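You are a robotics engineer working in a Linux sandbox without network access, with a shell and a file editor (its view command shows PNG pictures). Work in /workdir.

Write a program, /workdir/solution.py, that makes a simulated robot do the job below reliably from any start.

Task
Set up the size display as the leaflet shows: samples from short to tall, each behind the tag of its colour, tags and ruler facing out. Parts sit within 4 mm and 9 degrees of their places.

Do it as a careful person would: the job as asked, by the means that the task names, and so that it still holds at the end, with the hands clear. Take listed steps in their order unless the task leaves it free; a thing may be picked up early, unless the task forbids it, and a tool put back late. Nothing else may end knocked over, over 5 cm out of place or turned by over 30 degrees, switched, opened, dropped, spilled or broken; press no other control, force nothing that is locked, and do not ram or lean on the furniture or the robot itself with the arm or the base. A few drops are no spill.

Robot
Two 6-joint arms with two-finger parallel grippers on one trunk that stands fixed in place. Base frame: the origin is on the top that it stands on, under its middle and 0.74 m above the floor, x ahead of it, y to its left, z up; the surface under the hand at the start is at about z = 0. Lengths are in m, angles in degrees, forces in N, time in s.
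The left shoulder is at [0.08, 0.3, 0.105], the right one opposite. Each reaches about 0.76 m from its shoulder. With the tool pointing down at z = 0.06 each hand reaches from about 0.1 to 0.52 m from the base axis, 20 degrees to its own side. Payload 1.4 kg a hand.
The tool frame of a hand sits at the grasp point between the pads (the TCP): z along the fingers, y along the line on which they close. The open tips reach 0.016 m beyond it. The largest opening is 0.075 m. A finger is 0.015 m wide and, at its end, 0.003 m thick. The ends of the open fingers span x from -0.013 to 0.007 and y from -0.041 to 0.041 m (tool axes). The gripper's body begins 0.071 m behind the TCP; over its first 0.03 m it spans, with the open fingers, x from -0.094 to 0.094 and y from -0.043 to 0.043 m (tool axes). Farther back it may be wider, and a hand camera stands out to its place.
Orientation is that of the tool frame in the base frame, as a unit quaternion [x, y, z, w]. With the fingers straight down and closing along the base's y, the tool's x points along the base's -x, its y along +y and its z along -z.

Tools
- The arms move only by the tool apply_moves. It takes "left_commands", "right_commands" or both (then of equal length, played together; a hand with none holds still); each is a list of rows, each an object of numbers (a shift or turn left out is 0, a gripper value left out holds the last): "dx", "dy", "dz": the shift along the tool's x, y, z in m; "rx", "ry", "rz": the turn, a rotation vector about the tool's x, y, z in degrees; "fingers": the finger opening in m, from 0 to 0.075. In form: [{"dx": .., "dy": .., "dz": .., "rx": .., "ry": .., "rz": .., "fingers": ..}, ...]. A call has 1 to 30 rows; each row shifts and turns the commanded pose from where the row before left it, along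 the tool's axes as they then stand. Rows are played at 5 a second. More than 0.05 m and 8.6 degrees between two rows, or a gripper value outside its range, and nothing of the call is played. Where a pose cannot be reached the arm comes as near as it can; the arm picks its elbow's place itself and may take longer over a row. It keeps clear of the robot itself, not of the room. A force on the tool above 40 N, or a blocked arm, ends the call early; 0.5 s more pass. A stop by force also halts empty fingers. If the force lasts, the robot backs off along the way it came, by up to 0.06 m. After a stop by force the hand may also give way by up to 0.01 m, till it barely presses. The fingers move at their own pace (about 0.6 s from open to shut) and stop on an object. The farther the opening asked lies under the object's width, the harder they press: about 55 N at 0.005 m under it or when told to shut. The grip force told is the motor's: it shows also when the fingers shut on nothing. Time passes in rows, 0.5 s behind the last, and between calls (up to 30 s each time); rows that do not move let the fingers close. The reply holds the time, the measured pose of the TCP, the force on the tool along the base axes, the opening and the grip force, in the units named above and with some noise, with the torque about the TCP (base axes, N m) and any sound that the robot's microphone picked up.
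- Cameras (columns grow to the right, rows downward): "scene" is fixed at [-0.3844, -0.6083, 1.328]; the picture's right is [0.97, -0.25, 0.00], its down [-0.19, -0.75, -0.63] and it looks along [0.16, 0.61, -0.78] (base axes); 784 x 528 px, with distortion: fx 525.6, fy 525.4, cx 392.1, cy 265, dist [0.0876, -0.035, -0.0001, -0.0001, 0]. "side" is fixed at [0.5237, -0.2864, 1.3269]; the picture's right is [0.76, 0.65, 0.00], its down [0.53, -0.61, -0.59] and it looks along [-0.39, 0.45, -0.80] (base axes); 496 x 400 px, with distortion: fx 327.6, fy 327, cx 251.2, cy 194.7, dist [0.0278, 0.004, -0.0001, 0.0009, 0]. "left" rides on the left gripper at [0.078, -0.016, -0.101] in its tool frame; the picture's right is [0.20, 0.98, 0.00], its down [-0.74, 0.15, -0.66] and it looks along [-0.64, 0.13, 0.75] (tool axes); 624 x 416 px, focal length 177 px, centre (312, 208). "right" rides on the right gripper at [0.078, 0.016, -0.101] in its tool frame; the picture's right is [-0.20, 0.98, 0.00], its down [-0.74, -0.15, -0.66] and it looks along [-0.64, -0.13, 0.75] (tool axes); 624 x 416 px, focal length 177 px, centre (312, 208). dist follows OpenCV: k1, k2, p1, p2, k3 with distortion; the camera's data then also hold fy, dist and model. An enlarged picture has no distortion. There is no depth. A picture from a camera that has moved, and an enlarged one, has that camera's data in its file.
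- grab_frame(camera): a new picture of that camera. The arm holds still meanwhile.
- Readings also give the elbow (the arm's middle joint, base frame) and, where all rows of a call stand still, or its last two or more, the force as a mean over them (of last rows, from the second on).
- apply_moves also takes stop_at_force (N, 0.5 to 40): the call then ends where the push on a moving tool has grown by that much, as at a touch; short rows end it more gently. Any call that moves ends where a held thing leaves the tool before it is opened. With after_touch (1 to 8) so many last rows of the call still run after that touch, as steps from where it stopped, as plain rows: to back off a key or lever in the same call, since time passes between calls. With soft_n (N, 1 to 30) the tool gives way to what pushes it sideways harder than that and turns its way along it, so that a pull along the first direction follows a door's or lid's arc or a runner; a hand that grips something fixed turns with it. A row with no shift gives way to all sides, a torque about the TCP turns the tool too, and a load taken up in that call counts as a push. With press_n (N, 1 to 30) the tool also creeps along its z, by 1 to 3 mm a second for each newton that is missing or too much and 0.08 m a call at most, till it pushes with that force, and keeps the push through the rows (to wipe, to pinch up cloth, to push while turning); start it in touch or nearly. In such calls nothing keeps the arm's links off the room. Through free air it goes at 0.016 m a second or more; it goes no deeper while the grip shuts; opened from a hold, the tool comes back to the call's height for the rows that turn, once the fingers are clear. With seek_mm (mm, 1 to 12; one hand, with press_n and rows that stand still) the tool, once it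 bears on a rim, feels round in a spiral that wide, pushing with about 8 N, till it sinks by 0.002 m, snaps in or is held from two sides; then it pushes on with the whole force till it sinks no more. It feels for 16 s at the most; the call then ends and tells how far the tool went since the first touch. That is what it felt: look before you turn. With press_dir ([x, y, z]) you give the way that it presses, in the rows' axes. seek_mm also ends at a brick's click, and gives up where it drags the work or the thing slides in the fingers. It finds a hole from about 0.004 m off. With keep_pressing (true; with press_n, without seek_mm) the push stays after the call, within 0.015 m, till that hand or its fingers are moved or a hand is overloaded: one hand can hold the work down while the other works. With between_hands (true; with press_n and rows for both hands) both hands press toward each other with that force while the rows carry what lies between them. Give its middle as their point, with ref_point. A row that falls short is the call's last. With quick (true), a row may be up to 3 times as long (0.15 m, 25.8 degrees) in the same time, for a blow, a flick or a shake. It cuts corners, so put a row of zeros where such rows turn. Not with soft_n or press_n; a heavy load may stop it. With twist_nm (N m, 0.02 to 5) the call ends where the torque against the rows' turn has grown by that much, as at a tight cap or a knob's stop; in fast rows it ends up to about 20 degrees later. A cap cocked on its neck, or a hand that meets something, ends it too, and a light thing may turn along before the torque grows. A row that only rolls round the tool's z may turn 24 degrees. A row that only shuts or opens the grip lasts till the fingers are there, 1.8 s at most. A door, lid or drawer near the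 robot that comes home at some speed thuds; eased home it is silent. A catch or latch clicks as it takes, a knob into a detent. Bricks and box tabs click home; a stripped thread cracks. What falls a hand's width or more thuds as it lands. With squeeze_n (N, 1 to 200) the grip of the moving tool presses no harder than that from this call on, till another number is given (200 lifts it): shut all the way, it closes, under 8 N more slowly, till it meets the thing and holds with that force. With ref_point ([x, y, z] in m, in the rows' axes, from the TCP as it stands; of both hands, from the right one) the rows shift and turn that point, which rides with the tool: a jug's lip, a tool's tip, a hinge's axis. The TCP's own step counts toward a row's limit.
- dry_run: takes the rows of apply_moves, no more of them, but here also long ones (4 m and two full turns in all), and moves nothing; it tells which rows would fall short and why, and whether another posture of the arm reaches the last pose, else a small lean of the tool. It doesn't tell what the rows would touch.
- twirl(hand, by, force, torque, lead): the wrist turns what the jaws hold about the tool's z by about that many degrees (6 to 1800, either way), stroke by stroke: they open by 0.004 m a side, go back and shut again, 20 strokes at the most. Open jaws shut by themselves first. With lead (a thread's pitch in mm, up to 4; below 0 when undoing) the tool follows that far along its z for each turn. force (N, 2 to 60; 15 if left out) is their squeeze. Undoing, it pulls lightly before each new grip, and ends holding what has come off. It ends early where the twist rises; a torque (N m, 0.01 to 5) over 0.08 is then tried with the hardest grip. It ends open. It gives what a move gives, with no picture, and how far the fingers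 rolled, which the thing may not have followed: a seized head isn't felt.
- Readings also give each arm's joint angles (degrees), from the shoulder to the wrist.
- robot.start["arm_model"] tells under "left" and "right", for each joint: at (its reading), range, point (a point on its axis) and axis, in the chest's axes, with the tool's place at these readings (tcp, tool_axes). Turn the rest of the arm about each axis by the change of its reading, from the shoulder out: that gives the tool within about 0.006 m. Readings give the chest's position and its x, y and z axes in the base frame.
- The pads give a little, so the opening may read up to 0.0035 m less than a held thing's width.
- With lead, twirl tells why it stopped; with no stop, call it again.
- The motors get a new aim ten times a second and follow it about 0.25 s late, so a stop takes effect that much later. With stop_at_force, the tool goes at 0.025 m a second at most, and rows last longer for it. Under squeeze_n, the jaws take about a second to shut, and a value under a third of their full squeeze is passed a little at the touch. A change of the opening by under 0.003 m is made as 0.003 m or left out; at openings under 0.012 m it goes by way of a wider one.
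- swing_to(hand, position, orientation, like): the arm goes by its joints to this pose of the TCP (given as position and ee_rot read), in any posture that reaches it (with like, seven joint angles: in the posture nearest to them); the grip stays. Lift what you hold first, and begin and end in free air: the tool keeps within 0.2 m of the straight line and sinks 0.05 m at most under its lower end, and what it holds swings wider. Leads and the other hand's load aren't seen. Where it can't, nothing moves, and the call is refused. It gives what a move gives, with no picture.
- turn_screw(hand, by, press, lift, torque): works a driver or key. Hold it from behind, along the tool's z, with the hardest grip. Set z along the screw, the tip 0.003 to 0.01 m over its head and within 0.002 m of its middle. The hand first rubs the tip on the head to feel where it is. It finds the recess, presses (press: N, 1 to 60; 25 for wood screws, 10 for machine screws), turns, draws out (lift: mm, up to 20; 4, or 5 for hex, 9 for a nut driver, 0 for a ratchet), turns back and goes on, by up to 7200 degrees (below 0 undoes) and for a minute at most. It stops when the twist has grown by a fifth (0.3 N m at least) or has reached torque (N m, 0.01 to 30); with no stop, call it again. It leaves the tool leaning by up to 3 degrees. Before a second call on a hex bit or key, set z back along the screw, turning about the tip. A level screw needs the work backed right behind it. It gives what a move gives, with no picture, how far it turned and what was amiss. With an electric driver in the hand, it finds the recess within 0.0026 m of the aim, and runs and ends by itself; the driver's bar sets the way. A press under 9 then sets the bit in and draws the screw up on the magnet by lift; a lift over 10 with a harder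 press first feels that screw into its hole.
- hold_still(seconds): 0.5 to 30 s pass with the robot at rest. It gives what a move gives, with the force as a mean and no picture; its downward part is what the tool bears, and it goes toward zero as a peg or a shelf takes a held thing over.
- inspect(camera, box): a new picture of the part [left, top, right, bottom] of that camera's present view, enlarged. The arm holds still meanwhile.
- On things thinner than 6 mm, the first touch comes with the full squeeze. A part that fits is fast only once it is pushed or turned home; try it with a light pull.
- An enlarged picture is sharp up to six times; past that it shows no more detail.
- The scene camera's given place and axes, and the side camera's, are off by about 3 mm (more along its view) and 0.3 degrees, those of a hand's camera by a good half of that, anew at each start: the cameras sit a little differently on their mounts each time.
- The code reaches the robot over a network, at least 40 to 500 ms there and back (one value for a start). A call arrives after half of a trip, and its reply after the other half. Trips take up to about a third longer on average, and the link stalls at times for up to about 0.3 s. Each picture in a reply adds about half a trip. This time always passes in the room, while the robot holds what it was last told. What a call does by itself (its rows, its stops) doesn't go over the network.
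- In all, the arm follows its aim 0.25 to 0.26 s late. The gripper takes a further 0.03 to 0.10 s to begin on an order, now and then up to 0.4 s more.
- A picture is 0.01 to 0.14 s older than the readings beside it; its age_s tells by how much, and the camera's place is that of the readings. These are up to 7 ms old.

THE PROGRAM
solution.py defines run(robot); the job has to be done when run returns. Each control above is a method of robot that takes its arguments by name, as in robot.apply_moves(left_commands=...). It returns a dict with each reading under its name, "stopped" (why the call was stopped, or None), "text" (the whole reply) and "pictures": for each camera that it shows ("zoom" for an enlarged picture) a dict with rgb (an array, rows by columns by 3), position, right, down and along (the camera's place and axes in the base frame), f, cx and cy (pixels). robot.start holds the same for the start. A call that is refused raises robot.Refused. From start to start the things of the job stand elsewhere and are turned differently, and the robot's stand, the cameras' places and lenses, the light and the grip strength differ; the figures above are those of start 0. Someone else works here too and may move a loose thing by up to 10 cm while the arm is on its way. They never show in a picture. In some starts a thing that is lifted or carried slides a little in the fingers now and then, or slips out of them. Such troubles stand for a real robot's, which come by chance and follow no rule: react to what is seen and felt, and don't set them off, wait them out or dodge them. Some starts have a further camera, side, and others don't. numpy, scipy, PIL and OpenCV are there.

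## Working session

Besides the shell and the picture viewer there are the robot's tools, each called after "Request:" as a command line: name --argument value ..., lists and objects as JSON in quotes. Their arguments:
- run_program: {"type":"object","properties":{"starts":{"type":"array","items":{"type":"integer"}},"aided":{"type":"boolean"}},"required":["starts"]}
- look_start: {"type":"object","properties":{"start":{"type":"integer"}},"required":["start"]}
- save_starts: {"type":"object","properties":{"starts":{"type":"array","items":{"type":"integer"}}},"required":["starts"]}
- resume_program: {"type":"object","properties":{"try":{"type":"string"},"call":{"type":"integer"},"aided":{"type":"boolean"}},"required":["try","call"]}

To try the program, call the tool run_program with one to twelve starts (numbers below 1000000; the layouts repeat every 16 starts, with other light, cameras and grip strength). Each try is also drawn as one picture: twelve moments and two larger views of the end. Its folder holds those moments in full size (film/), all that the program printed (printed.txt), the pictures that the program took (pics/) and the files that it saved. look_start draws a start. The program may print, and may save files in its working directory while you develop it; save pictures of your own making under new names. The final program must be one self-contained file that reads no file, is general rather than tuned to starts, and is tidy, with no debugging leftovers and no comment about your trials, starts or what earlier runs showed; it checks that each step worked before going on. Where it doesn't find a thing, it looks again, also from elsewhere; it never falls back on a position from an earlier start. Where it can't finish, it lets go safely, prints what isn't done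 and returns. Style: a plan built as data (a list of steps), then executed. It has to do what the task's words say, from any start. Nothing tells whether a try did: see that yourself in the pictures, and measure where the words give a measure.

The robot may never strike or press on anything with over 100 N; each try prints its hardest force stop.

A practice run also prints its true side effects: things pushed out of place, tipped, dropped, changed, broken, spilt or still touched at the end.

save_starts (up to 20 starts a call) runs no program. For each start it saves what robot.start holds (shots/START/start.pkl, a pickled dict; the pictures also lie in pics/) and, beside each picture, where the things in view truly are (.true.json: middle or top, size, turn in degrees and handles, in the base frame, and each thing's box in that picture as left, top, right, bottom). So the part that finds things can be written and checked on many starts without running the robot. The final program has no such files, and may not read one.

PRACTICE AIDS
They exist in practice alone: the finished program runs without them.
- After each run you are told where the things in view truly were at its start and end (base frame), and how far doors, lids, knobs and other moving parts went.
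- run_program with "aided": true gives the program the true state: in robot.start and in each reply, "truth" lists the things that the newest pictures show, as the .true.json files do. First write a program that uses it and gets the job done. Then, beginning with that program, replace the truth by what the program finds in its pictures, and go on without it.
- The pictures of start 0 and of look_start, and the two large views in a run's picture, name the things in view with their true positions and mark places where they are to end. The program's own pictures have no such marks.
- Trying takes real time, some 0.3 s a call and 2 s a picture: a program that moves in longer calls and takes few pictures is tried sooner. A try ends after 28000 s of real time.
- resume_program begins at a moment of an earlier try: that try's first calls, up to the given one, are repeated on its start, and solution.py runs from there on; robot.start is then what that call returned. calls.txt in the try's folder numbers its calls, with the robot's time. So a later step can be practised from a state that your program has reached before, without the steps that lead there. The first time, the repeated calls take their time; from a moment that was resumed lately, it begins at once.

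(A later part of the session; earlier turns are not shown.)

```bash
cd /workdir; ls; wc -l src/*.py dev/*.py
```

```text
build.py
dev
exp
lib.py
mont.py
pics
runs
shots
solution.py
src
start0
tmp
    25 src/00_head.py
    66 src/10_geometry.py
   154 src/20_arm.py
   177 src/30_shapes.py
   181 src/40_vision.py
   117 src/45_search.py
    79 src/50_calibration.py
   110 src/55_scene.py
   270 src/60_planner.py
   137 src/70_worker.py
    35 dev/dry.py
    20 dev/dry2.py
    56 dev/exp1.py
    62 dev/exp2.py
    37 dev/hook.py
    99 dev/load.py
    35 dev/selfcol.py
    15 dev/survey.py
    12 dev/t_cal.py
    32 dev/t_col.py
     9 dev/t_fake.py
    17 dev/t_k.py
    10 dev/t_leaf.py
    15 dev/t_ortho.py
    29 dev/t_plan.py
     6 dev/t_print.py
    16 dev/t_scene.py
     9 dev/t_see.py
     9 dev/t_why.py
     7 dev/t_why2.py
  1846 total
```

```bash
cd /workdir; cat src/00_head.py src/10_geometry.py src/20_arm.py src/30_shapes.py
```

```text
"""Set up the size display: plinths, samples from short to tall, ruler and tags.

The hand cameras find the things and, from views of the board, the errors of the arms' readings.
Every part is then looked at, taken, measured in the hand, fitted into its seat and checked.
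Lengths are in m and angles in radians; a frame is a 4 x 4 matrix.
"""
import itertools
from dataclasses import dataclass, field
from functools import cache, cached_property, reduce

import cv2
import numpy as np
from scipy import ndimage
from scipy.optimize import least_squares, linear_sum_assignment
from scipy.sparse.csgraph import dijkstra
from scipy.spatial import ConvexHull
from scipy.spatial.transform import Rotation

MM = 1e-3
DEG = np.pi / 180
X, Y, Z = 0, 1, 2


class Failed(Exception):
    """A step did not work; the message says why."""
# ---------------------------------------------------------------- geometry

def shift(x=0.0, y=0.0, z=0.0):
    T = np.tile(np.eye(4), np.broadcast(x, y, z).shape + (1, 1))
    T[..., X, 3], T[..., Y, 3], T[..., Z, 3] = x, y, z
    return T


def turn(axis, angle):
    T = np.tile(np.eye(4), np.shape(angle) + (1, 1))
    i, j = (axis + 1) % 3, (axis + 2) % 3
    T[..., i, i] = T[..., j, j] = np.cos(angle)
    T[..., j, i], T[..., i, j] = np.sin(angle), -np.sin(angle)
    return T


def standing(x, y, yaw=0.0, z=0.0):
    return shift(x, y, z) @ turn(Z, yaw)


def inv(T):
    return np.linalg.inv(T)


def twist(v):
    """The frame for a shift and a rotation vector."""
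    v = np.asarray(v, float)
    T = shift(v[..., 0], v[..., 1], v[..., 2])
    T[..., :3, :3] = Rotation.from_rotvec(v[..., 3:].reshape(-1, 3)).as_matrix().reshape(v.shape[:-1] + (3, 3))
    return T


def untwist(T):
    angles = Rotation.from_matrix(T[..., :3, :3].reshape(-1, 3, 3)).as_rotvec()
    return np.concatenate([T[..., :3, 3], angles.reshape(T.shape[:-2] + (3,))], -1)


def apply(T, points):
    return np.asarray(points) @ np.swapaxes(T[..., :3, :3], -1, -2) + (T[..., None, :3, 3] if T.ndim > 2 else T[:3, 3])


def norm(v):
    return np.sqrt(np.einsum("...i,...i", v, v))


def unit(v):
    return v / np.maximum(norm(v), 1e-12)[..., None]


def heading(T):
    return np.arctan2(T[..., Y, X], T[..., X, X])


def lean(T):
    return np.arccos(np.clip(T[..., Z, Z], -1, 1))


def ramp(value, low, high):
    return np.clip((value - low) / (high - low), 0, 1)


def spread_in(pose, deviations):
    """The covariance of a pose's twist, given six standard deviations in the frame that the pose is seen from."""
    back = pose[:3, :3].T
    carry = np.block([[back, -back @ np.cross(np.eye(3), pose[:3, 3])], [np.zeros((3, 3)), back]])
    return carry @ np.diag(np.square(deviations)) @ carry.T
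# ---------------------------------------------------------------- arms

# Joints, from the shoulder out: yaw, shoulder, elbow, pitch, side, roll.
SIDES = {"left": 1, "right": -1}
TOOL_DOWN = turn(Y, np.pi)
WRIST_TO_TCP = np.array([0.044, 0, 0.1663])
LOWEST = np.array([-146, -86, 4, -87, -86, -116.5]) * DEG
HIGHEST = np.array([146, 116, 173, 87, 86, 116.5]) * DEG
FRICTION = np.array([0.28, 0.85, 0.65, 0.5, 0.58, 0.55]) * DEG    # how far a moving joint trails its aim
STIFFNESS = np.array([80, 80, 80, 10, 10, 10])      # N m per radian
OPEN = 0.075

# The errors of an arm's readings, with their likely sizes.
OFFSET, BASE, TOOL, CAMERA, SAG, PLAY = (slice(*ends) for ends in itertools.pairwise((0, 6, 12, 15, 18, 22, 28)))
ERROR_SIZE = np.r_[np.array([1, 1, 1, 3, 3, 3]) * DEG, 3 * MM, 3 * MM, 6 * MM, np.array([1, 1, 0.3]) * DEG,
                   [3 * MM] * 3, [0.2 * DEG] * 3, np.array([0.05, 0.1, 0.5, 0.5]) * DEG, [0.1 * DEG] * 6]


def links(q):
    """The frames of upper arm, forearm, wrist and tool, seen from the foot of the arm's first joint."""
    q = np.moveaxis(q, -1, 0)
    upper = turn(Z, q[0]) @ shift(0.02) @ turn(Y, q[1])
    fore = upper @ shift(z=0.264) @ turn(Y, q[2] - np.pi / 2)
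    wrist = fore @ shift(0.245, 0, 0.06) @ turn(Y, q[3] - np.pi / 2)
    return upper, fore, wrist, wrist @ shift(z=-0.074) @ turn(X, q[4]) @ turn(Z, q[5]) @ TOOL_DOWN @ shift(*WRIST_TO_TCP)


def joints_for(tool):
    """The joints that give these tool frames (seen as in links); NaN where they are too far."""
    x, y, z = np.moveaxis(tool[..., :3, 3] - tool[..., :3, :3] @ WRIST_TO_TCP, -1, 0)
    yaw = np.arctan2(y, x)
    M = turn(Z, -yaw) @ tool @ TOOL_DOWN
    tilt = np.arctan2(M[..., X, Z], M[..., Z, Z])
    out, up = np.hypot(x, y) - 0.02 + 0.074 * np.sin(tilt), z + 0.074 * np.cos(tilt)
    upper, fore = 0.264, np.hypot(0.245, 0.06)
    with np.errstate(invalid="ignore"):
        bend = np.arccos((out ** 2 + up ** 2 - upper ** 2 - fore ** 2) / (2 * upper * fore))
    shoulder = np.arctan2(out, up) - np.arctan2(fore * np.sin(bend), upper + fore * np.cos(bend))
    elbow = bend + np.arctan2(0.06, 0.245)
    return np.stack([yaw, shoulder, elbow, tilt - shoulder - elbow + np.pi,
                     np.arcsin(np.clip(-M[..., Y, Z], -1, 1)), np.arctan2(M[..., Y, X], M[..., Y, Y])], -1)


def weight_torques(q):
    """Roughly what the arm's own weight asks of the shoulder, elbow, pitch and side joints (N m)."""
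    upper, fore, wrist, _ = links(q * [0, 1, 1, 1, 1, 1])
    hand = wrist @ shift(z=-0.074) @ turn(X, q[..., 4]) @ shift(z=-0.08)
    pitch = 7 * (hand - wrist)[..., X, 3] - 0.4 * wrist[..., X, Z]
    elbow = pitch + 17 * (wrist - fore)[..., X, 3]
    return np.stack([elbow + 28 * (fore - upper)[..., X, 3], elbow, pitch,
                     -7 * hand[..., Y, 3] * wrist[..., Z, Z]], -1)


class Arm:
    """One arm. `read` and `aim` are its measured and commanded joints; `error` turns readings into true poses."""

    def __init__(self, robot, hand):
        self.robot, self.hand, self.side = robot, hand, SIDES[hand]
        self.foot = shift(0.06, 0.3 * self.side, 0.105)
        self.error = np.zeros(len(ERROR_SIZE))
        self.gains = np.ones(3)
        self.note(robot.start)
        self.aim = self.read.copy()
        self.opening = OPEN

    def note(self, reply):
        j = np.radians(reply[f"{self.hand}_joint angles"])
        s = self.side
        tool = links(np.array([-s * j[0], j[1], j[3], j[4], s * (j[5] - np.pi / 2), s * j[6]]))[-1]
        tool[:3, 3] = reply[f"{self.hand}_position"] - self.foot[:3, 3]
        self.read = joints_for(tool)
        self.width = reply[f"{self.hand}_width"]

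    def true_links(self, q, pull=0.0, error=None):
        """The links in the base frame for these readings; `pull` is the aim's lead over them."""
        error = self.error if error is None else error
        true = q + error[..., OFFSET] + error[..., PLAY] * np.clip(pull / FRICTION, -1, 1)
        true[..., 1:5] += error[..., SAG] * weight_torques(q)
        foot = self.foot @ twist(error[..., BASE])
        *arm, tool = (foot @ link for link in links(true))
        return *arm, tool @ shift(*np.moveaxis(error[..., TOOL], -1, 0))

    def mount(self, error=None):
        """The camera's frame in the tool's."""
        return MOUNTS[self.hand] @ twist(np.r_[0, 0, 0, (self.error if error is None else error)[CAMERA]])

    def tool(self, q=None):
        if q is None:
            return self.true_links(self.read, self.aim - self.read)[-1]
        return self.true_links(q)[-1]

    def solve(self, tool):
        """The readings at which the tool truly has these poses; NaN where it can't."""
        true = joints_for(inv(self.foot @ twist(self.error[BASE])) @ tool @ shift(*-self.error[TOOL]))
        q = true - self.error[OFFSET]
        q[..., 1:5] -= self.error[SAG] * weight_torques(q)
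        return np.where(((q > LOWEST) & (q < HIGHEST)).all(-1, keepdims=True), q, np.nan)

    def play(self, aims, fingers=None, **options):
        """Send one row for each aim, or more where a step is too long for one."""
        aims = np.vstack([self.aim, aims])
        while True:
            tools = links(aims)[-1]
            steps = untwist(inv(tools[:-1]) @ tools[1:])
            long = np.flatnonzero((norm(steps[:, :3]) > 0.045) | (norm(steps[:, 3:]) > 8.3 * DEG))
            if not len(long):
                break
            aims = np.insert(aims, long + 1, (aims[long] + aims[long + 1]) / 2, axis=0)
        rows = [dict(zip(("dx", "dy", "dz", "rx", "ry", "rz"), map(float, step / [1, 1, 1, DEG, DEG, DEG])))
                for step in steps]
        if fingers is not None:
            rows[0]["fingers"] = self.opening = float(np.clip(fingers, 0, OPEN))
        for first in range(0, len(rows), 30):
            reply = self.robot.apply_moves(**{f"{self.hand}_commands": rows[first:first + 30]}, **options)
            self.note(reply)
            if reply["stopped"] or any("out of reach" in key for key in reply):
                self.aim = self.read.copy()
                raise Failed(f"the {self.hand} arm stopped short ({reply['stopped'] or 'out of reach'})")
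        self.aim = aims[-1]
        return reply

    def follow(self, path, **options):
        """Pass through these joint positions, a row each, with the aim ahead by the joints' friction, and stop."""
        if np.isnan(path).any():
            raise Failed(f"the {self.hand} arm cannot reach")
        lag, aims = np.clip((self.aim - self.read) / FRICTION, -1, 1), []
        for q, step in zip(path, np.diff(path, axis=0, prepend=self.read[None])):
            lag = np.clip(lag + step / (0.02 * DEG), -1, 1)
            aims.append(q + lag * FRICTION)
        return self.play(aims + aims[-1:], **options)

    def travel(self, waypoints, pace=1.0, **options):
        """Go through these joint positions, easing in and out."""
        corners = np.vstack([self.read, waypoints])
        cost = np.abs(np.diff(corners, axis=0)) * np.array([1.6, 1.6, 1.4, 1, 1, 0.8]) / (7 * DEG * pace)
        along = np.r_[0, np.cumsum(norm(cost) + 1e-9)]
        t = np.linspace(0, 1, int(along[-1] * 1.3) + 4)[1:]
        eased = along[-1] * (t - 0.45 * np.sin(2 * np.pi * t) / np.pi)
        return self.follow(np.stack([np.interp(eased, along, joint) for joint in corners.T], -1), **options)

    def glide(self, tool, speed=0.03):
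        """Go straight to a pose nearby."""
        start = self.tool(self.read)
        step = untwist(inv(start) @ tool)
        t = np.linspace(0, 1, int(max(norm(step[:3]), 0.15 * norm(step[3:])) / (0.2 * speed)) + 4)[1:]
        return self.follow(self.solve(start @ twist(np.sin(t * np.pi / 2)[:, None] * step)))

    def give(self, q, point, force):
        """How far the joints' aims must lie beyond q for a point of the tool to push with this force."""
        moved = apply(self.tool(q + 1e-6 * np.eye(6)), [point])[:, 0] - apply(self.tool(q), point)
        return np.asarray(force) @ moved.T / 1e-6 / STIFFNESS

    def set_fingers(self, opening, **options):
        return self.play([self.aim], opening, **options)
# ---------------------------------------------------------------- shapes

# What a pixel can show. Each is one bit, so that a surface may look like several of them.
WOOD, GREEN, DARK, GREY, BROWN, RED, PURPLE, YELLOW, ORANGE, TEAL, BLUE, PRINT = (1 << bit for bit in range(12))
BLACK = DARK | GREY
UP = np.array([0.0, 0, 1])


def outside(beyond):
    """The signed distance from a box, given how far beyond it a point is along each axis."""
    return norm(np.maximum(beyond, 0)) + np.minimum(reduce(np.maximum, np.moveaxis(beyond, -1, 0)), 0)


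class Solid:
    """A convex piece of a thing."""

    def __init__(self, corners, colour=0):
        self.corners, self.colour = np.array(corners, float), colour
        self.planes = np.unique(ConvexHull(self.corners).equations.round(7), axis=0)

    def distance(self, points):
        return (points @ self.planes[:, :3].T + self.planes[:, 3]).max(-1)

    def outline(self, eye):
        return []

    def hides(self, eye, points, margin):
        """Whether the piece, grown by the margin, lies between the eye and each point."""
        at_eye = self.planes[:, :3] @ eye + self.planes[:, 3] - margin
        rate = (points - eye) @ self.planes[:, :3].T
        crossing = -at_eye / np.where(np.abs(rate) < 1e-12, 1e-12, rate)
        return np.where(rate < 0, crossing, 0).max(-1) < np.minimum(np.where(rate < 0, 1, crossing).min(-1), 1)


class Block(Solid):
    def __init__(self, length, width, bottom, top, colour):
        self.half = np.array([length, width, top - bottom]) * MM / 2
        self.middle = UP * (top + bottom) * MM / 2
        super().__init__(self.middle + self.half * list(itertools.product((-1, 1), repeat=3)), colour)

    def distance(self, points):
        return outside(np.abs(points - self.middle) - self.half)

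    def outline(self, eye):
        """Points on the silhouette as the eye sees it, with the edges' directions and a way out of the piece."""
        axes, rows = np.eye(3), []
        for k, a, b in itertools.product(range(3), (-1, 1), (-1, 1)):
            first, second = a * axes[k - 1], b * axes[k - 2]
            middle = self.middle + (first + second) * self.half
            if ((eye - middle) @ first > 0) != ((eye - middle) @ second > 0):
                count = int(np.clip(self.half[k] / (1.5 * MM), 2, 28))
                rows += [(middle + t * self.half * axes[k], axes[k], unit(first + second))
                         for t in (np.arange(count) + 0.5) / count * 1.8 - 0.9]
        return rows


class Rod(Solid):
    def __init__(self, radius, bottom, top, colour):
        self.radius, self.ends = radius * MM, (bottom * MM, top * MM)
        ring = self.radius / np.cos(np.pi / 12) * self.spokes(np.arange(12) * np.pi / 6)
        super().__init__([point + UP * z for point in ring for z in self.ends], colour)
        self.planes[:, 3] += np.where(np.abs(self.planes[:, Z]) < 0.5, 0.035 * self.radius, 0)

    @staticmethod
    def spokes(angles):
        return np.stack([np.cos(angles), np.sin(angles), np.zeros_like(angles)], -1)

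    def distance(self, points):
        return outside(np.stack([norm(points[..., :2]) - self.radius,
                                 np.maximum(self.ends[0] - points[..., Z], points[..., Z] - self.ends[1])], -1))

    def outline(self, eye):
        toward = np.arctan2(eye[Y], eye[X])
        seen = np.arccos(min(self.radius / max(norm(eye[:2]), 1e-9), 1))
        count = int(np.clip((self.ends[1] - self.ends[0]) / (3 * MM), 2, 14))
        rows = [(out * self.radius + UP * z, UP, out) for out in self.spokes(toward + np.array([-seen, seen]))
                for z in np.linspace(*self.ends, count + 2)[1:-1] if seen > 0.2]
        for z, way in zip(self.ends, (-1, 1)):
            for out in self.spokes(toward + (np.arange(24) + 0.5) * np.pi / 12):
                point = out * self.radius + UP * z
                if ((eye - point) @ out > 0) != ((eye[Z] - z) * way > 0):
                    rows.append((point, np.cross(UP, out), unit(out + way * UP)))
        return rows


def square_rim(x, y, length, width, z):
    rows = []
    for out in Rod.spokes(np.arange(4) * np.pi / 2):
        along, half = np.cross(UP, out), np.array([length, width, 0]) / 2
        steps = np.linspace(-0.75, 0.75, 6) if np.abs(along) @ half > 5 else [0]
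        rows += [((np.array([x, y, z]) + (out + t * along) * half) * MM, along, out) for t in steps]
    return rows


def round_rim(radius, z):
    return [((out * radius + UP * z) * MM, np.cross(UP, out), out) for out in Rod.spokes(np.arange(24) * np.pi / 12)]


@dataclass(eq=False)
class Shape:
    """A thing's pieces, around its upright axis with z = 0 at its foot, and the rims of the holes in its top."""
    solids: list
    rims: list = field(default_factory=list)
    turns: int = 1      # ways to stand that serve equally; 0 for a round thing
    holds: tuple = ()   # heights down to which the fingertips may come to take it (mm)

    def __post_init__(self):
        self.corners = np.vstack([solid.corners for solid in self.solids])
        self.height = self.corners[:, Z].max()
        self.radius = norm(self.corners[:, :2]).max()
        self.colour = self.solids[0].colour

    def distance(self, points):
        return np.min([solid.distance(points) for solid in self.solids], axis=0)

    @cached_property
    def skin(self):
        """Points all over the surface, some 12 mm apart."""
        left = np.vstack([a + (b - a) * t for solid in self.solids for a, b in itertools.combinations(solid.corners, 2)
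                          for t in np.linspace(0, 1, int(norm(b - a) / (6 * MM)) + 2)])
        left, points = np.vstack([self.corners, left[self.distance(left) > -1 * MM]]), []
        while len(left):
            points.append(left[0])
            left = left[norm(left - left[0]) > 12 * MM]
        return np.array(points)

    def edges(self, eye):
        """Points, directions, ways out and inner colours (0 at a rim) of the edges that the eye sees."""
        rows = [(*row, solid.colour) for solid in self.solids for row in solid.outline(eye)]
        rows += [(*row, 0) for row in self.rims if eye[Z] > self.height]
        points, along, out, colours = (np.array(column) for column in zip(*rows))
        keep = np.ones(len(points), bool)
        for solid in self.solids if len(self.solids) > 1 else ():
            keep &= ~solid.hides(eye, eye + 3 * (points + 1.0 * MM * out - eye), 0.0)
        return points[keep], along[keep], out[keep], colours[keep]


PLACES = [-85 + 53 * k for k in range(5)]      # along the board and the rack, from the ruler's end (mm)
RULER_PLACE = -135
BOARD = Shape([Block(320, 110, 0, 28, GREEN)],
              [row for x in PLACES for row in square_rim(x, 20, 37.15, 37.15, 28) + square_rim(x, -40, 37.1, 4.9, 28)]
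              + square_rim(RULER_PLACE, 20, 28.9, 3.6, 28))
RACK = Shape([Block(320, 40, 0, 24, BROWN)], turns=2)
TRAY = Shape([Block(180, 100, 0, 20, BROWN)], turns=2)
LEAFLET = Shape([Block(420, 1, 0, 297, PRINT),     # the sheet and the easel behind it, before they lean back
                 Solid([(x * MM, y * MM, z * MM) for x in (-145, 145) for y, z in ((2, 5), (2, 292), (170, 90))])])
LEAFLET_LEAN = turn(X, -27 * DEG)
PLINTH = Shape([Block(36, 36, 0, 28, BLACK)], round_rim(11.5, 28), turns=4, holds=(14,))
RULER = Shape([Block(28, 3, 0, 165, RED)], holds=(75, 95, 115))
SAMPLES = {     # from short to tall
    "key light": Shape([Rod(11, 0, 41, PURPLE), Rod(12.9, 42, 54, BLACK)], turns=0, holds=(37,)),
    "pill capsule": Shape([Rod(11, 0, 46, YELLOW), Rod(12, 47, 59, YELLOW), Rod(4, 59, 68, YELLOW)], turns=0, holds=(43,)),
    "match case": Shape([Rod(11, 0, 64, ORANGE), Rod(14.4, 65, 83, ORANGE)], turns=0, holds=(64,)),
    "monocular": Shape([Rod(11, 0, 28, TEAL), Rod(13, 34, 76, TEAL), Rod(10.6, 76, 88, BLACK),
                        Rod(12.5, 92, 99, BLACK)], turns=0, holds=(56,)),
    "penlight": Shape([Rod(11, 0, 29, BLUE), Rod(9.5, 34, 92, BLUE), Rod(12, 102, 122, BLACK)], turns=0, holds=(101,)),
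}
TAGS = {name: Shape([Block(36, 4, 0, 40, shape.colour)], holds=(20,)) for name, shape in SAMPLES.items()}

# A finger, in mm: its outline in the tool's x and z, with its thickness there; and the gripper's body.
FINGER = [(-1, 16, 2.5), (11, 16, 2.5), (-15, 0, 4), (-33, -20, 11), (-58, -40, 19), (11, -55, 26), (-98, -53, 26),
          (-98, -70, 26), (11, -70, 26)]
FINGERS = {s: Solid([(x * MM, s * y * MM, z * MM) for x, z, thick in FINGER for y in (0, thick)]) for s in (-1, 1)}
BODY = Solid(np.array(list(itertools.product((-98, 11), (-50, 50), (-200, -62)))) * MM)
MOUNTS = {"left": twist(np.r_[np.array([77.8, -16.2, -100.6]) * MM, np.array([-34.35, -27.95, 74.72]) * DEG]),
          "right": twist(np.r_[np.array([77.9, 16.3, -99.9]) * MM, np.array([-29.5, -36.25, 96.85]) * DEG])}


@dataclass(eq=False)
class Thing:
    name: str
    shape: Shape
    pose: np.ndarray = None
    berth: float = 0.0      # extra room to leave round it

    def distance(self, points):
        return self.shape.distance(apply(inv(self.pose), points))
```

```bash
cd /workdir; cat src/40_vision.py src/45_search.py src/50_calibration.py
```

```text
# ---------------------------------------------------------------- pictures

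LOOKS = [   # hue in degrees, saturation, value
    (WOOD, (32, 52), (0.16, 0.6), (70, 999)), (WOOD, (32, 85), (0.07, 0.4), (200, 999)),
    (GREEN, (88, 185), (0.07, 0.36), (70, 999)), (BROWN, (8, 32), (0.1, 0.58), (35, 180)),
    (DARK, (0, 359.99), (0, 0.5), (0, 72)), (GREY, (0, 359.99), (0, 0.12), (50, 999)),
    (RED, (335, 14), (0.48, 1), (35, 999)), (ORANGE, (12, 29), (0.55, 1), (55, 999)),
    (YELLOW, (34, 64), (0.56, 1), (55, 999)), (TEAL, (100, 198), (0.22, 1), (20, 999)),
    (TEAL, (55, 170), (0.15, 1), (20, 115)), (BLUE, (205, 248), (0.33, 1), (25, 999)),
    (PURPLE, (255, 350), (0.14, 0.75), (25, 999))]
BLANK = {"rgb": np.zeros((416, 624, 3), np.uint8), "f": 177.0, "cx": 312.0, "cy": 208.0}


def colours_of(rgb, gains):
    """What each pixel of a picture looks like."""
    balanced = np.where(rgb < 250, np.minimum(rgb * gains, 255), 255).astype(np.float32)
    hue, saturation, value = cv2.split(cv2.cvtColor(cv2.GaussianBlur(balanced, (0, 0), 0.7), cv2.COLOR_RGB2HSV))
    bits = np.zeros(hue.shape, np.uint16)
    for colour, (first, last), (palest, fullest), (darkest, brightest) in LOOKS:
        bits[((hue - first) % 360 <= (last - first) % 360) & (saturation >= palest) & (saturation <= fullest)
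             & (value >= darkest) & (value <= brightest)] |= colour
    pen = np.ones((11, 11), np.uint8)
    pale = ((saturation < 0.15) & (value > 110)).astype(np.uint8)
    sheet = cv2.morphologyEx(cv2.morphologyEx(pale, cv2.MORPH_CLOSE, pen), cv2.MORPH_OPEN, pen) > 0
    ink = sheet & (cv2.morphologyEx(value, cv2.MORPH_BLACKHAT, pen) > 0.1 * value)
    printed = sheet & (cv2.blur(ink.astype(np.float32), (25, 25)) > 0.02)
    return np.where(printed, bits & ~np.uint16(WOOD) | PRINT, bits)


def whiteness(pictures):
    """The gains that make the pale things in these pictures (wall, paper) grey."""
    pixels = np.vstack([rgb[::6, ::6].reshape(-1, 3) for rgb in pictures]).astype(float)
    pixels = pixels[(pixels.max(1) > 90) & (pixels.max(1) < 250)]
    gains = np.ones(3)
    for spread in (0.3, 0.18, 0.12):
        balanced = pixels * gains
        pale = np.median((pixels / pixels.mean(1, keepdims=True))[np.ptp(balanced, axis=1) < spread * balanced.max(1)], 0)
        gains = 1 / pale
    return gains


class View:
    """A picture from a hand's camera, with the arm's state when it was taken."""

    def __init__(self, arm, picture=BLANK, q=None):
        self.arm, self.q, self.pull, self.width = arm, arm.read if q is None else q, arm.aim - arm.read, arm.width
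        self.rgb, self.f, self.centre = picture["rgb"], picture["f"], np.array([picture["cx"], picture["cy"]])
        self.size = np.array(self.rgb.shape[1::-1])
        self.locate()

    @cached_property
    def colours(self):
        return colours_of(self.rgb, self.arm.gains)

    def locate(self):
        self.tool = self.arm.true_links(self.q, self.pull)[-1]
        self.camera = self.tool @ self.arm.mount()

    def project(self, points, camera=None):
        seen = apply(inv(self.camera if camera is None else camera), points)
        return np.where(seen[..., 2:] > 0.01, seen[..., :2] / np.maximum(seen[..., 2:], 0.01) * self.f + self.centre, -1e4)

    def inside(self, uv, border=0):
        return ((uv > border) & (uv < self.size - border)).all(-1)

    def at(self, image, uv):
        u, v = np.moveaxis(np.clip(uv, 0, self.size - 1).astype(int), -1, 0)
        return image[v, u]

    def hand(self):
        """The pieces of the gripper, each with its frame in the tool's."""
        return [(finger, shift(y=s * self.width / 2)) for s, finger in FINGERS.items()] + [(BODY, np.eye(4))]

    @cached_property
    def clear(self):
        """The pixels that the gripper does not cover."""
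        covered = np.zeros(self.rgb.shape[:2], np.uint8)
        for solid, frame in self.hand():
            corners = apply(frame, solid.corners)
            corners[:, Z] = np.maximum(corners[:, Z], -0.13)
            uv = np.clip(self.project(corners, self.arm.mount()), -2e4, 2e4)
            cv2.fillConvexPoly(covered, cv2.convexHull(uv.astype(np.int32)), 1)
        return ndimage.maximum_filter(covered, int(0.05 * self.f) | 1) == 0

    def shows(self, points):
        """The colours at these points, and whether the picture has them at all."""
        uv = self.project(points)
        return self.at(self.colours, uv), self.inside(uv) & self.at(self.clear, uv)

    def hidden(self, points, things, margin=2 * MM):
        eye = self.camera[:3, 3]
        points = points + 2.5 * margin * unit(eye - points)
        hidden = np.zeros(len(points), bool)
        pieces = [(solid, self.tool @ frame, 2.5 * MM) for solid, frame in self.hand()]
        pieces += [(solid, thing.pose, margin) for thing in things for solid in thing.shape.solids]
        for solid, frame, grown in pieces:
            back = inv(frame)
            hidden |= solid.hides(apply(back, eye), apply(back, points), grown)
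        return hidden

    def find_edges(self, shape, pose, reach, things):
        """Where the shape's edges really lie, sought up to `reach` pixels across them.

        Gives for each edge point in sight its offset in pixels (NaN where none is found), and how
        that offset changes with a twist of the pose.
        """
        points, along, out, colours = shape.edges(apply(inv(pose), self.camera[:3, 3]))
        uv = self.project(apply(pose, points))
        keep = self.inside(uv, 4)
        keep[keep] = ~self.hidden(apply(pose, points[keep]), things)
        if not keep.any():
            return np.zeros(0), np.zeros((0, 6))
        points, along, out, colours, uv = points[keep], along[keep], out[keep], colours[keep], uv[keep]
        slopes = np.stack([self.project(apply(pose, points + 1e-5 * axis)) - uv for axis in np.eye(3)], -1) / 1e-5
        tangent = unit(np.einsum("nij,nj->ni", slopes, along))
        normal = tangent[:, ::-1] * [1, -1]
        normal *= np.where(np.einsum("ni,nij,nj->n", normal, slopes, out) < 0, -1, 1)[:, None]
        steps = np.arange(-reach - 4, reach + 4.01, 0.5)
        line = uv[:, None] + normal[:, None] * steps[:, None]
        profile = sum(cv2.remap(self.rgb, (line + side * tangent[:, None] - 0.5).astype(np.float32), None,
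                                cv2.INTER_LINEAR, borderMode=cv2.BORDER_REPLICATE).astype(np.float32) for side in (-1, 0, 1))
        change = ndimage.gaussian_filter1d(profile / 3, 1.6, axis=1, order=1) * 2
        rim = colours[:, None] == 0
        strength = np.where(rim, np.maximum(change.mean(-1), 0), norm(change))
        own = ndimage.uniform_filter1d((self.at(self.colours, line) & colours[:, None] > 0).astype(float), 5, axis=1)
        fitting = np.where(rim, 1, np.roll(own, 5, 1) * (1 - 0.75 * np.roll(own, -5, 1)))
        peaks = (strength >= np.roll(strength, 1, 1)) & (strength > np.roll(strength, -1, 1)) & (np.abs(steps) <= reach)
        score = peaks * fitting * np.sqrt(strength) * (strength > 2) * np.exp(-(steps / reach) ** 2) * self.inside(line, 2)
        rows, best = np.arange(len(uv)), np.clip(score.argmax(1), 1, len(steps) - 2)
        before, top, after = (strength[rows, best + k] for k in (-1, 0, 1))
        offsets = steps[best] + 0.25 * (before - after) / np.minimum(before - 2 * top + after, -1e-6)
        pull = np.einsum("ni,nij->nj", normal, slopes)
        return np.where(score[rows, best] > 0.3, offsets, np.nan), np.hstack([pull, np.cross(points, pull)])


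def look(arm, points=None):
    """A new view from the arm's camera: all of it, or the part around these points, enlarged."""
    if points is None:
        return View(arm, arm.robot.grab_frame(camera=arm.hand)["pictures"][arm.hand])
    whole = View(arm)
    uv = np.clip(whole.project(points), 0, whole.size)
    size = 2 * np.ceil(np.clip((np.ptp(uv, axis=0) + 12) / [6, 4], 20, 104).max()) * np.array([3, 2])
    corner = np.clip((uv.min(0) + uv.max(0) - size) // 2, 0, whole.size - size)
    return View(arm, arm.robot.inspect(camera=arm.hand, box=[int(v) for v in (*corner, *corner + size)])["pictures"]["zoom"])


@dataclass
class Fit:
    pose: np.ndarray
    support: float          # the share of the edge points in sight that lie on edges of the pictures
    count: int              # how many those are
    knowledge: np.ndarray   # what the pictures tell of the pose's twist, as an inverse covariance


def fit(shape, views, pose, spread, things=(), reach=8 * MM, slack=0.0, anchor=None):
    """Move the pose till the shape's edges lie on those in the views.

    `spread` is how far it is likely to be from `anchor` (a twist's six standard deviations), `reach` how
    far edges are sought at first, and `slack` how well the views agree with each other.
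    """
    anchor = pose if anchor is None else anchor
    prior = np.diag(1 / np.square(spread)) if np.ndim(spread) == 1 else inv(spread)
    for shrink in (1, 0.7, 0.45, 0.25, 0.12, 0.0):
        offsets, slopes, widths = [], [], []
        for view in views:
            scale = view.f / norm(pose[:3, 3] - view.camera[:3, 3])
            pixels = max(2.5, (reach * shrink + 1.5 * slack) * scale)
            found, slope = view.find_edges(shape, pose, min(pixels, 70), things)
            offsets.append(found), slopes.append(slope), widths.append(np.full(len(found), pixels / 4))
        offsets, slopes, widths = np.concatenate(offsets), np.vstack(slopes), np.concatenate(widths)
        in_sight, found = len(offsets), np.isfinite(offsets)
        offsets, slopes, widths = offsets[found], slopes[found], widths[found]
        step, away = np.zeros(6), untwist(inv(anchor) @ pose)
        for softness in (3, 2, 1.4, 1, 1):
            misfit = offsets - slopes @ step
            weights = 1 / (1 + (misfit / (softness * widths)) ** 2) ** 2 / (2 * widths) ** 2
            knowledge = slopes.T * weights @ slopes
            step = np.linalg.solve(knowledge + prior, slopes.T @ (weights * offsets) - prior @ away)
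        pose = pose @ twist(step)
    count = int((np.abs(offsets - slopes @ step) < 2 * widths).sum())
    return Fit(pose, count / max(in_sight, 1), count, knowledge)
# ---------------------------------------------------------------- finding things

CELL = 5 * MM
GRID = np.stack(np.meshgrid(np.arange(-0.06, 0.78, CELL), np.arange(-1.2, 1.2, CELL), [0.0], indexing="ij"), -1)[:, :, 0]


def tally(views, points, colour):
    """How many views show the colour at each point, and how many have the point in sight."""
    agree, asked = np.zeros((2,) + points.shape[:-1])
    for view in views:
        colours, in_sight = view.shows(points)
        agree += in_sight & (colours & colour > 0)
        asked += in_sight
    return agree, asked


def votes(views, points, colour):
    agree, asked = tally(views, points, colour)
    return agree / (asked + 1)


def matches(maps, template, yaws):
    """How well a template (a function of x and y, with a layer for each map) matches at each cell and yaw."""
    span = np.arange(-60, 61) * CELL
    offsets = np.stack(np.meshgrid(span, span, indexing="ij"), -1)
    return np.stack([sum(cv2.filter2D(image.astype(np.float32), -1, layer, borderType=cv2.BORDER_CONSTANT) for image, layer
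                         in zip(maps, template(*np.moveaxis(offsets @ turn(Z, yaw)[:2, :2], -1, 0)))) for yaw in yaws], -1)


def best_match(scores, yaws):
    i, j, k = np.unravel_index(scores.argmax(), scores.shape)
    return standing(*GRID[i, j, :2], yaws[k])


def best_oblong(image, shape):
    """Where the top of a block covers most of a map over GRID, with least of it around."""
    def template(x, y):
        beyond = np.maximum(np.abs(x) - shape.solids[0].half[X], np.abs(y) - shape.solids[0].half[Y])
        inner, ring = beyond < 0, (beyond >= 0) & (beyond < 0.025)
        return [inner / inner.sum() - 0.6 * ring / ring.sum()]

    yaws = np.arange(0, 180, 3) * DEG
    return best_match(matches([image], template, yaws), yaws)


def best_views(views, shape, pose, things, count=6):
    """The views that show most of a thing at this pose."""
    points = apply(pose, (shape.corners[::3] + shape.corners.mean(0)) / 2)
    worth = []
    for view in views:
        seen = view.shows(points)[1]
        if seen.any():
            seen &= ~view.hidden(points, things)
        ray = points[0] - view.camera[:3, 3]
        slant = min(norm(unit(ray)[:2]), 0.55) ** 2     # from straight above, things glare and their sides fade
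        worth.append(seen.mean() ** 2 * np.sqrt(view.f) / norm(ray) * slant)
    return [views[k] for k in np.argsort(worth)[::-1][:count] if worth[k] > 0]


def sliding(pose, along, yaw, up=0.3 * MM, tilt=0.1 * DEG):
    """The covariance of the twist of a thing that may have slid and turned on a level top."""
    return spread_in(shift(*-pose[:3, 3]) @ pose, [along, along, up, tilt, tilt, yaw])


def settle(shape, views, pose, things, reach=10 * MM, yaw=10 * DEG):
    """Fit a thing that rests near this pose to the views that show it best."""
    views = best_views(views, shape, pose, things)
    if not views:
        return Fit(pose, 0, 0, np.zeros((6, 6)))
    return fit(shape, views, pose, sliding(pose, reach, yaw), things, reach, slack=2 * MM)


def search(shape, views, rest, things, allowed=True, tries=5):
    """Fits of a thing that rests in this way anywhere on the bench, the best first."""
    body = apply(rest, np.vstack([solid.corners for solid in shape.solids if solid.colour == shape.colour]))
    rest = shift(*-body.mean(0)[:2]) @ rest
    low, high = body[:, Z].min(), body[:, Z].max()
    colour = DARK if shape.colour == BLACK else shape.colour
    image = np.mean([votes(views, GRID + UP * (low + t * (high - low)), colour) for t in (0.3, 0.55, 0.8)], axis=0)
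    image = ndimage.gaussian_filter(image, 1) - ndimage.uniform_filter(image, 17) * (1.5 if colour == DARK else 0.5)
    peaks = (image == ndimage.maximum_filter(image, 7)) & (image > 0.06) & allowed
    for thing in things:
        peaks[peaks] = thing.distance(GRID[peaks] + UP * (low + high) / 2) > 2 * MM
    upright = abs(rest[Z, Z]) > 0.9
    yaws = np.arange(0, 360 // shape.turns, 30) if upright and shape.turns else [0] if upright else np.arange(0, 360, 30)
    fits = []
    for x, y, _ in GRID[peaks][np.argsort(-image[peaks])[:tries]]:
        fits.append(max((settle(shape, views, standing(x, y, yaw * DEG) @ rest, things, yaw=15 * DEG if len(yaws) > 1 else 1e-4)
                         for yaw in yaws), key=merit))
    return sorted(fits, key=merit, reverse=True)


def merit(seen):
    return seen.support * seen.count / (seen.count + 15)


def find_leaflets(views, things):
    """A leaflet is a leaning sheet of print with none beside, above or below it."""
    heights = np.array([-0.03, 0.03, 0.09, 0.15, 0.21, 0.26, 0.33])      # along the sheet
    levels = apply(LEAFLET_LEAN, UP * heights[:, None])

    def template(x, y):
        for height, (_, back, _) in zip(heights, levels):
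            line = np.abs(y - back) < CELL
            sheet, beside = line & (np.abs(x) < 0.2), line & (np.abs(x) > 0.22) & (np.abs(x) < 0.27)
            yield (sheet / sheet.sum() - 0.7 * beside / beside.sum()) / 5 if 0 < height < 0.297 else -0.3 * sheet / sheet.sum()

    yaws, found = np.arange(-120, -59, 3) * DEG, []
    scores = matches([votes(views, GRID + UP * z, PRINT) for z in levels[:, Z]], template, yaws)
    while scores.max() > 0.35:
        pose = best_match(scores, yaws)
        scores[norm(GRID - pose[:3, 3]) < 0.35] = 0
        seen = settle(LEAFLET, views, pose @ LEAFLET_LEAN, things, 50 * MM, 4 * DEG)
        seen = settle(LEAFLET, views, seen.pose, things, 25 * MM, 4 * DEG)
        if seen.support > 0.45:
            found.append(Thing("leaflet", LEAFLET, seen.pose, berth=8 * MM))
    return found
# ---------------------------------------------------------------- calibration

def align_wrist(arm, views, board, move_board):
    """A first estimate of the wrist's errors: turn it till the board's top covers the green of the views."""
    x, y = np.meshgrid(np.linspace(-0.2, 0.2, 26), np.linspace(-0.096, 0.096, 13))
    points = np.stack([x, y, np.full_like(x, BOARD.height)], -1).reshape(-1, 3)
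    depth = (np.abs(points) - BOARD.solids[0].half)[:, :2].max(1)
    q, pull = np.array([view.q for view in views]), np.array([view.pull for view in views])

    def unpack(x):
        error = arm.error.copy()
        error[OFFSET] = x[:6]
        return error, board @ standing(*x[6:] * move_board)

    def misfit(x, greens, blur):
        error, pose = unpack(x)
        cameras = arm.true_links(q, pull, error)[-1] @ arm.mount()
        rows = [x[:6] / ERROR_SIZE[OFFSET], x[6:] / 0.05]
        for view, camera, (green, clear) in zip(views, cameras, greens):
            uv = view.project(apply(pose, points), camera)
            known, seen = (ndimage.map_coordinates(image, uv.T[::-1] - 0.5, order=1) for image in (clear, green))
            rows.append(3 * (seen - known * ramp(-depth, -1.2 * blur, 1.2 * blur)))
        return np.concatenate(rows)

    x = np.r_[arm.error[OFFSET], 0, 0, 0]
    for blur in (0.025, 0.01):
        greens = [[cv2.GaussianBlur(image.astype(np.float32), (0, 0), blur * view.f / 0.45)
                   for image in (view.clear & (view.colours & GREEN > 0), view.clear)] for view in views]
        x = least_squares(misfit, x, args=(greens, blur), x_scale=0.01, max_nfev=15).x
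    arm.error, board = unpack(x)
    for view in views:
        view.locate()
    return board


def calibrate(views, board, reach, shape=BOARD, things=()):
    """Refine the board's pose and the arms' errors till all views of the board agree. Gives the pose."""
    spread = reach / 2 * np.array([1, 1, 1, 4, 4, 4])
    noise = np.diag(np.r_[[0.4 * MM] * 3, [0.08 * DEG] * 3] ** 2)
    sights = {}
    for view in views:
        seen = fit(shape, [view], board, spread, things, reach)
        if seen.count >= 40 and seen.support > 0.45:
            trust = inv(inv(seen.knowledge + np.eye(6)) + noise)
            sights.setdefault(view.arm, []).append((view.q, view.pull, inv(view.camera) @ seen.pose,
                                                    np.linalg.cholesky((trust + trust.T) / 2).T))
    if not sights:
        raise Failed("the display board is not in sight")
    sights = {arm: [np.array(column) for column in zip(*rows)] for arm, rows in sights.items()}

    def misfit(x):
        pose, rows = board @ standing(*x[:3]), []
        for (arm, (q, pull, seen, weight)), error in zip(sights.items(), x[3:].reshape(len(sights), -1)):
            cameras = arm.true_links(q, pull, error)[-1] @ arm.mount(error)
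            off = np.einsum("nij,nj->ni", weight, untwist(inv(cameras @ seen) @ pose))
            rows += [(off / (1 + norm(off)[:, None] ** 2 / 12) ** 0.3).ravel(), error / ERROR_SIZE]
        return np.concatenate(rows)

    x = least_squares(misfit, np.concatenate([np.zeros(3)] + [arm.error for arm in sights]),
                      x_scale=np.concatenate([[0.01] * 3] + [ERROR_SIZE] * len(sights)), max_nfev=12).x
    for arm, error in zip(sights, x[3:].reshape(len(sights), -1)):
        arm.error = error
    for view in views:
        view.locate()
    return board @ standing(*x[:3])


def find_board(views):
    """Find the board in views of an arm whose errors are not known yet, and learn these from it."""
    wide = [view for view in views if view.f < 200]
    board = best_oblong(votes(wide, GRID + UP * BOARD.height, GREEN), BOARD)
    for order, arm in enumerate(dict.fromkeys(view.arm for view in views)):
        board = align_wrist(arm, [view for view in wide if view.arm is arm], board, move_board=order == 0)
    for view in views:
        view.locate()
    board = calibrate(views, board, 12 * MM, Shape(BOARD.solids))
    ways = [board, board @ turn(Z, np.pi)]
    rims = [sum(fit(BOARD, [view], way, [1.5 * MM] * 3 + [0.4 * DEG] * 3, reach=3 * MM).count for view in views) for way in ways]
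    return calibrate(views, ways[np.argmax(rims)], 5 * MM)
```

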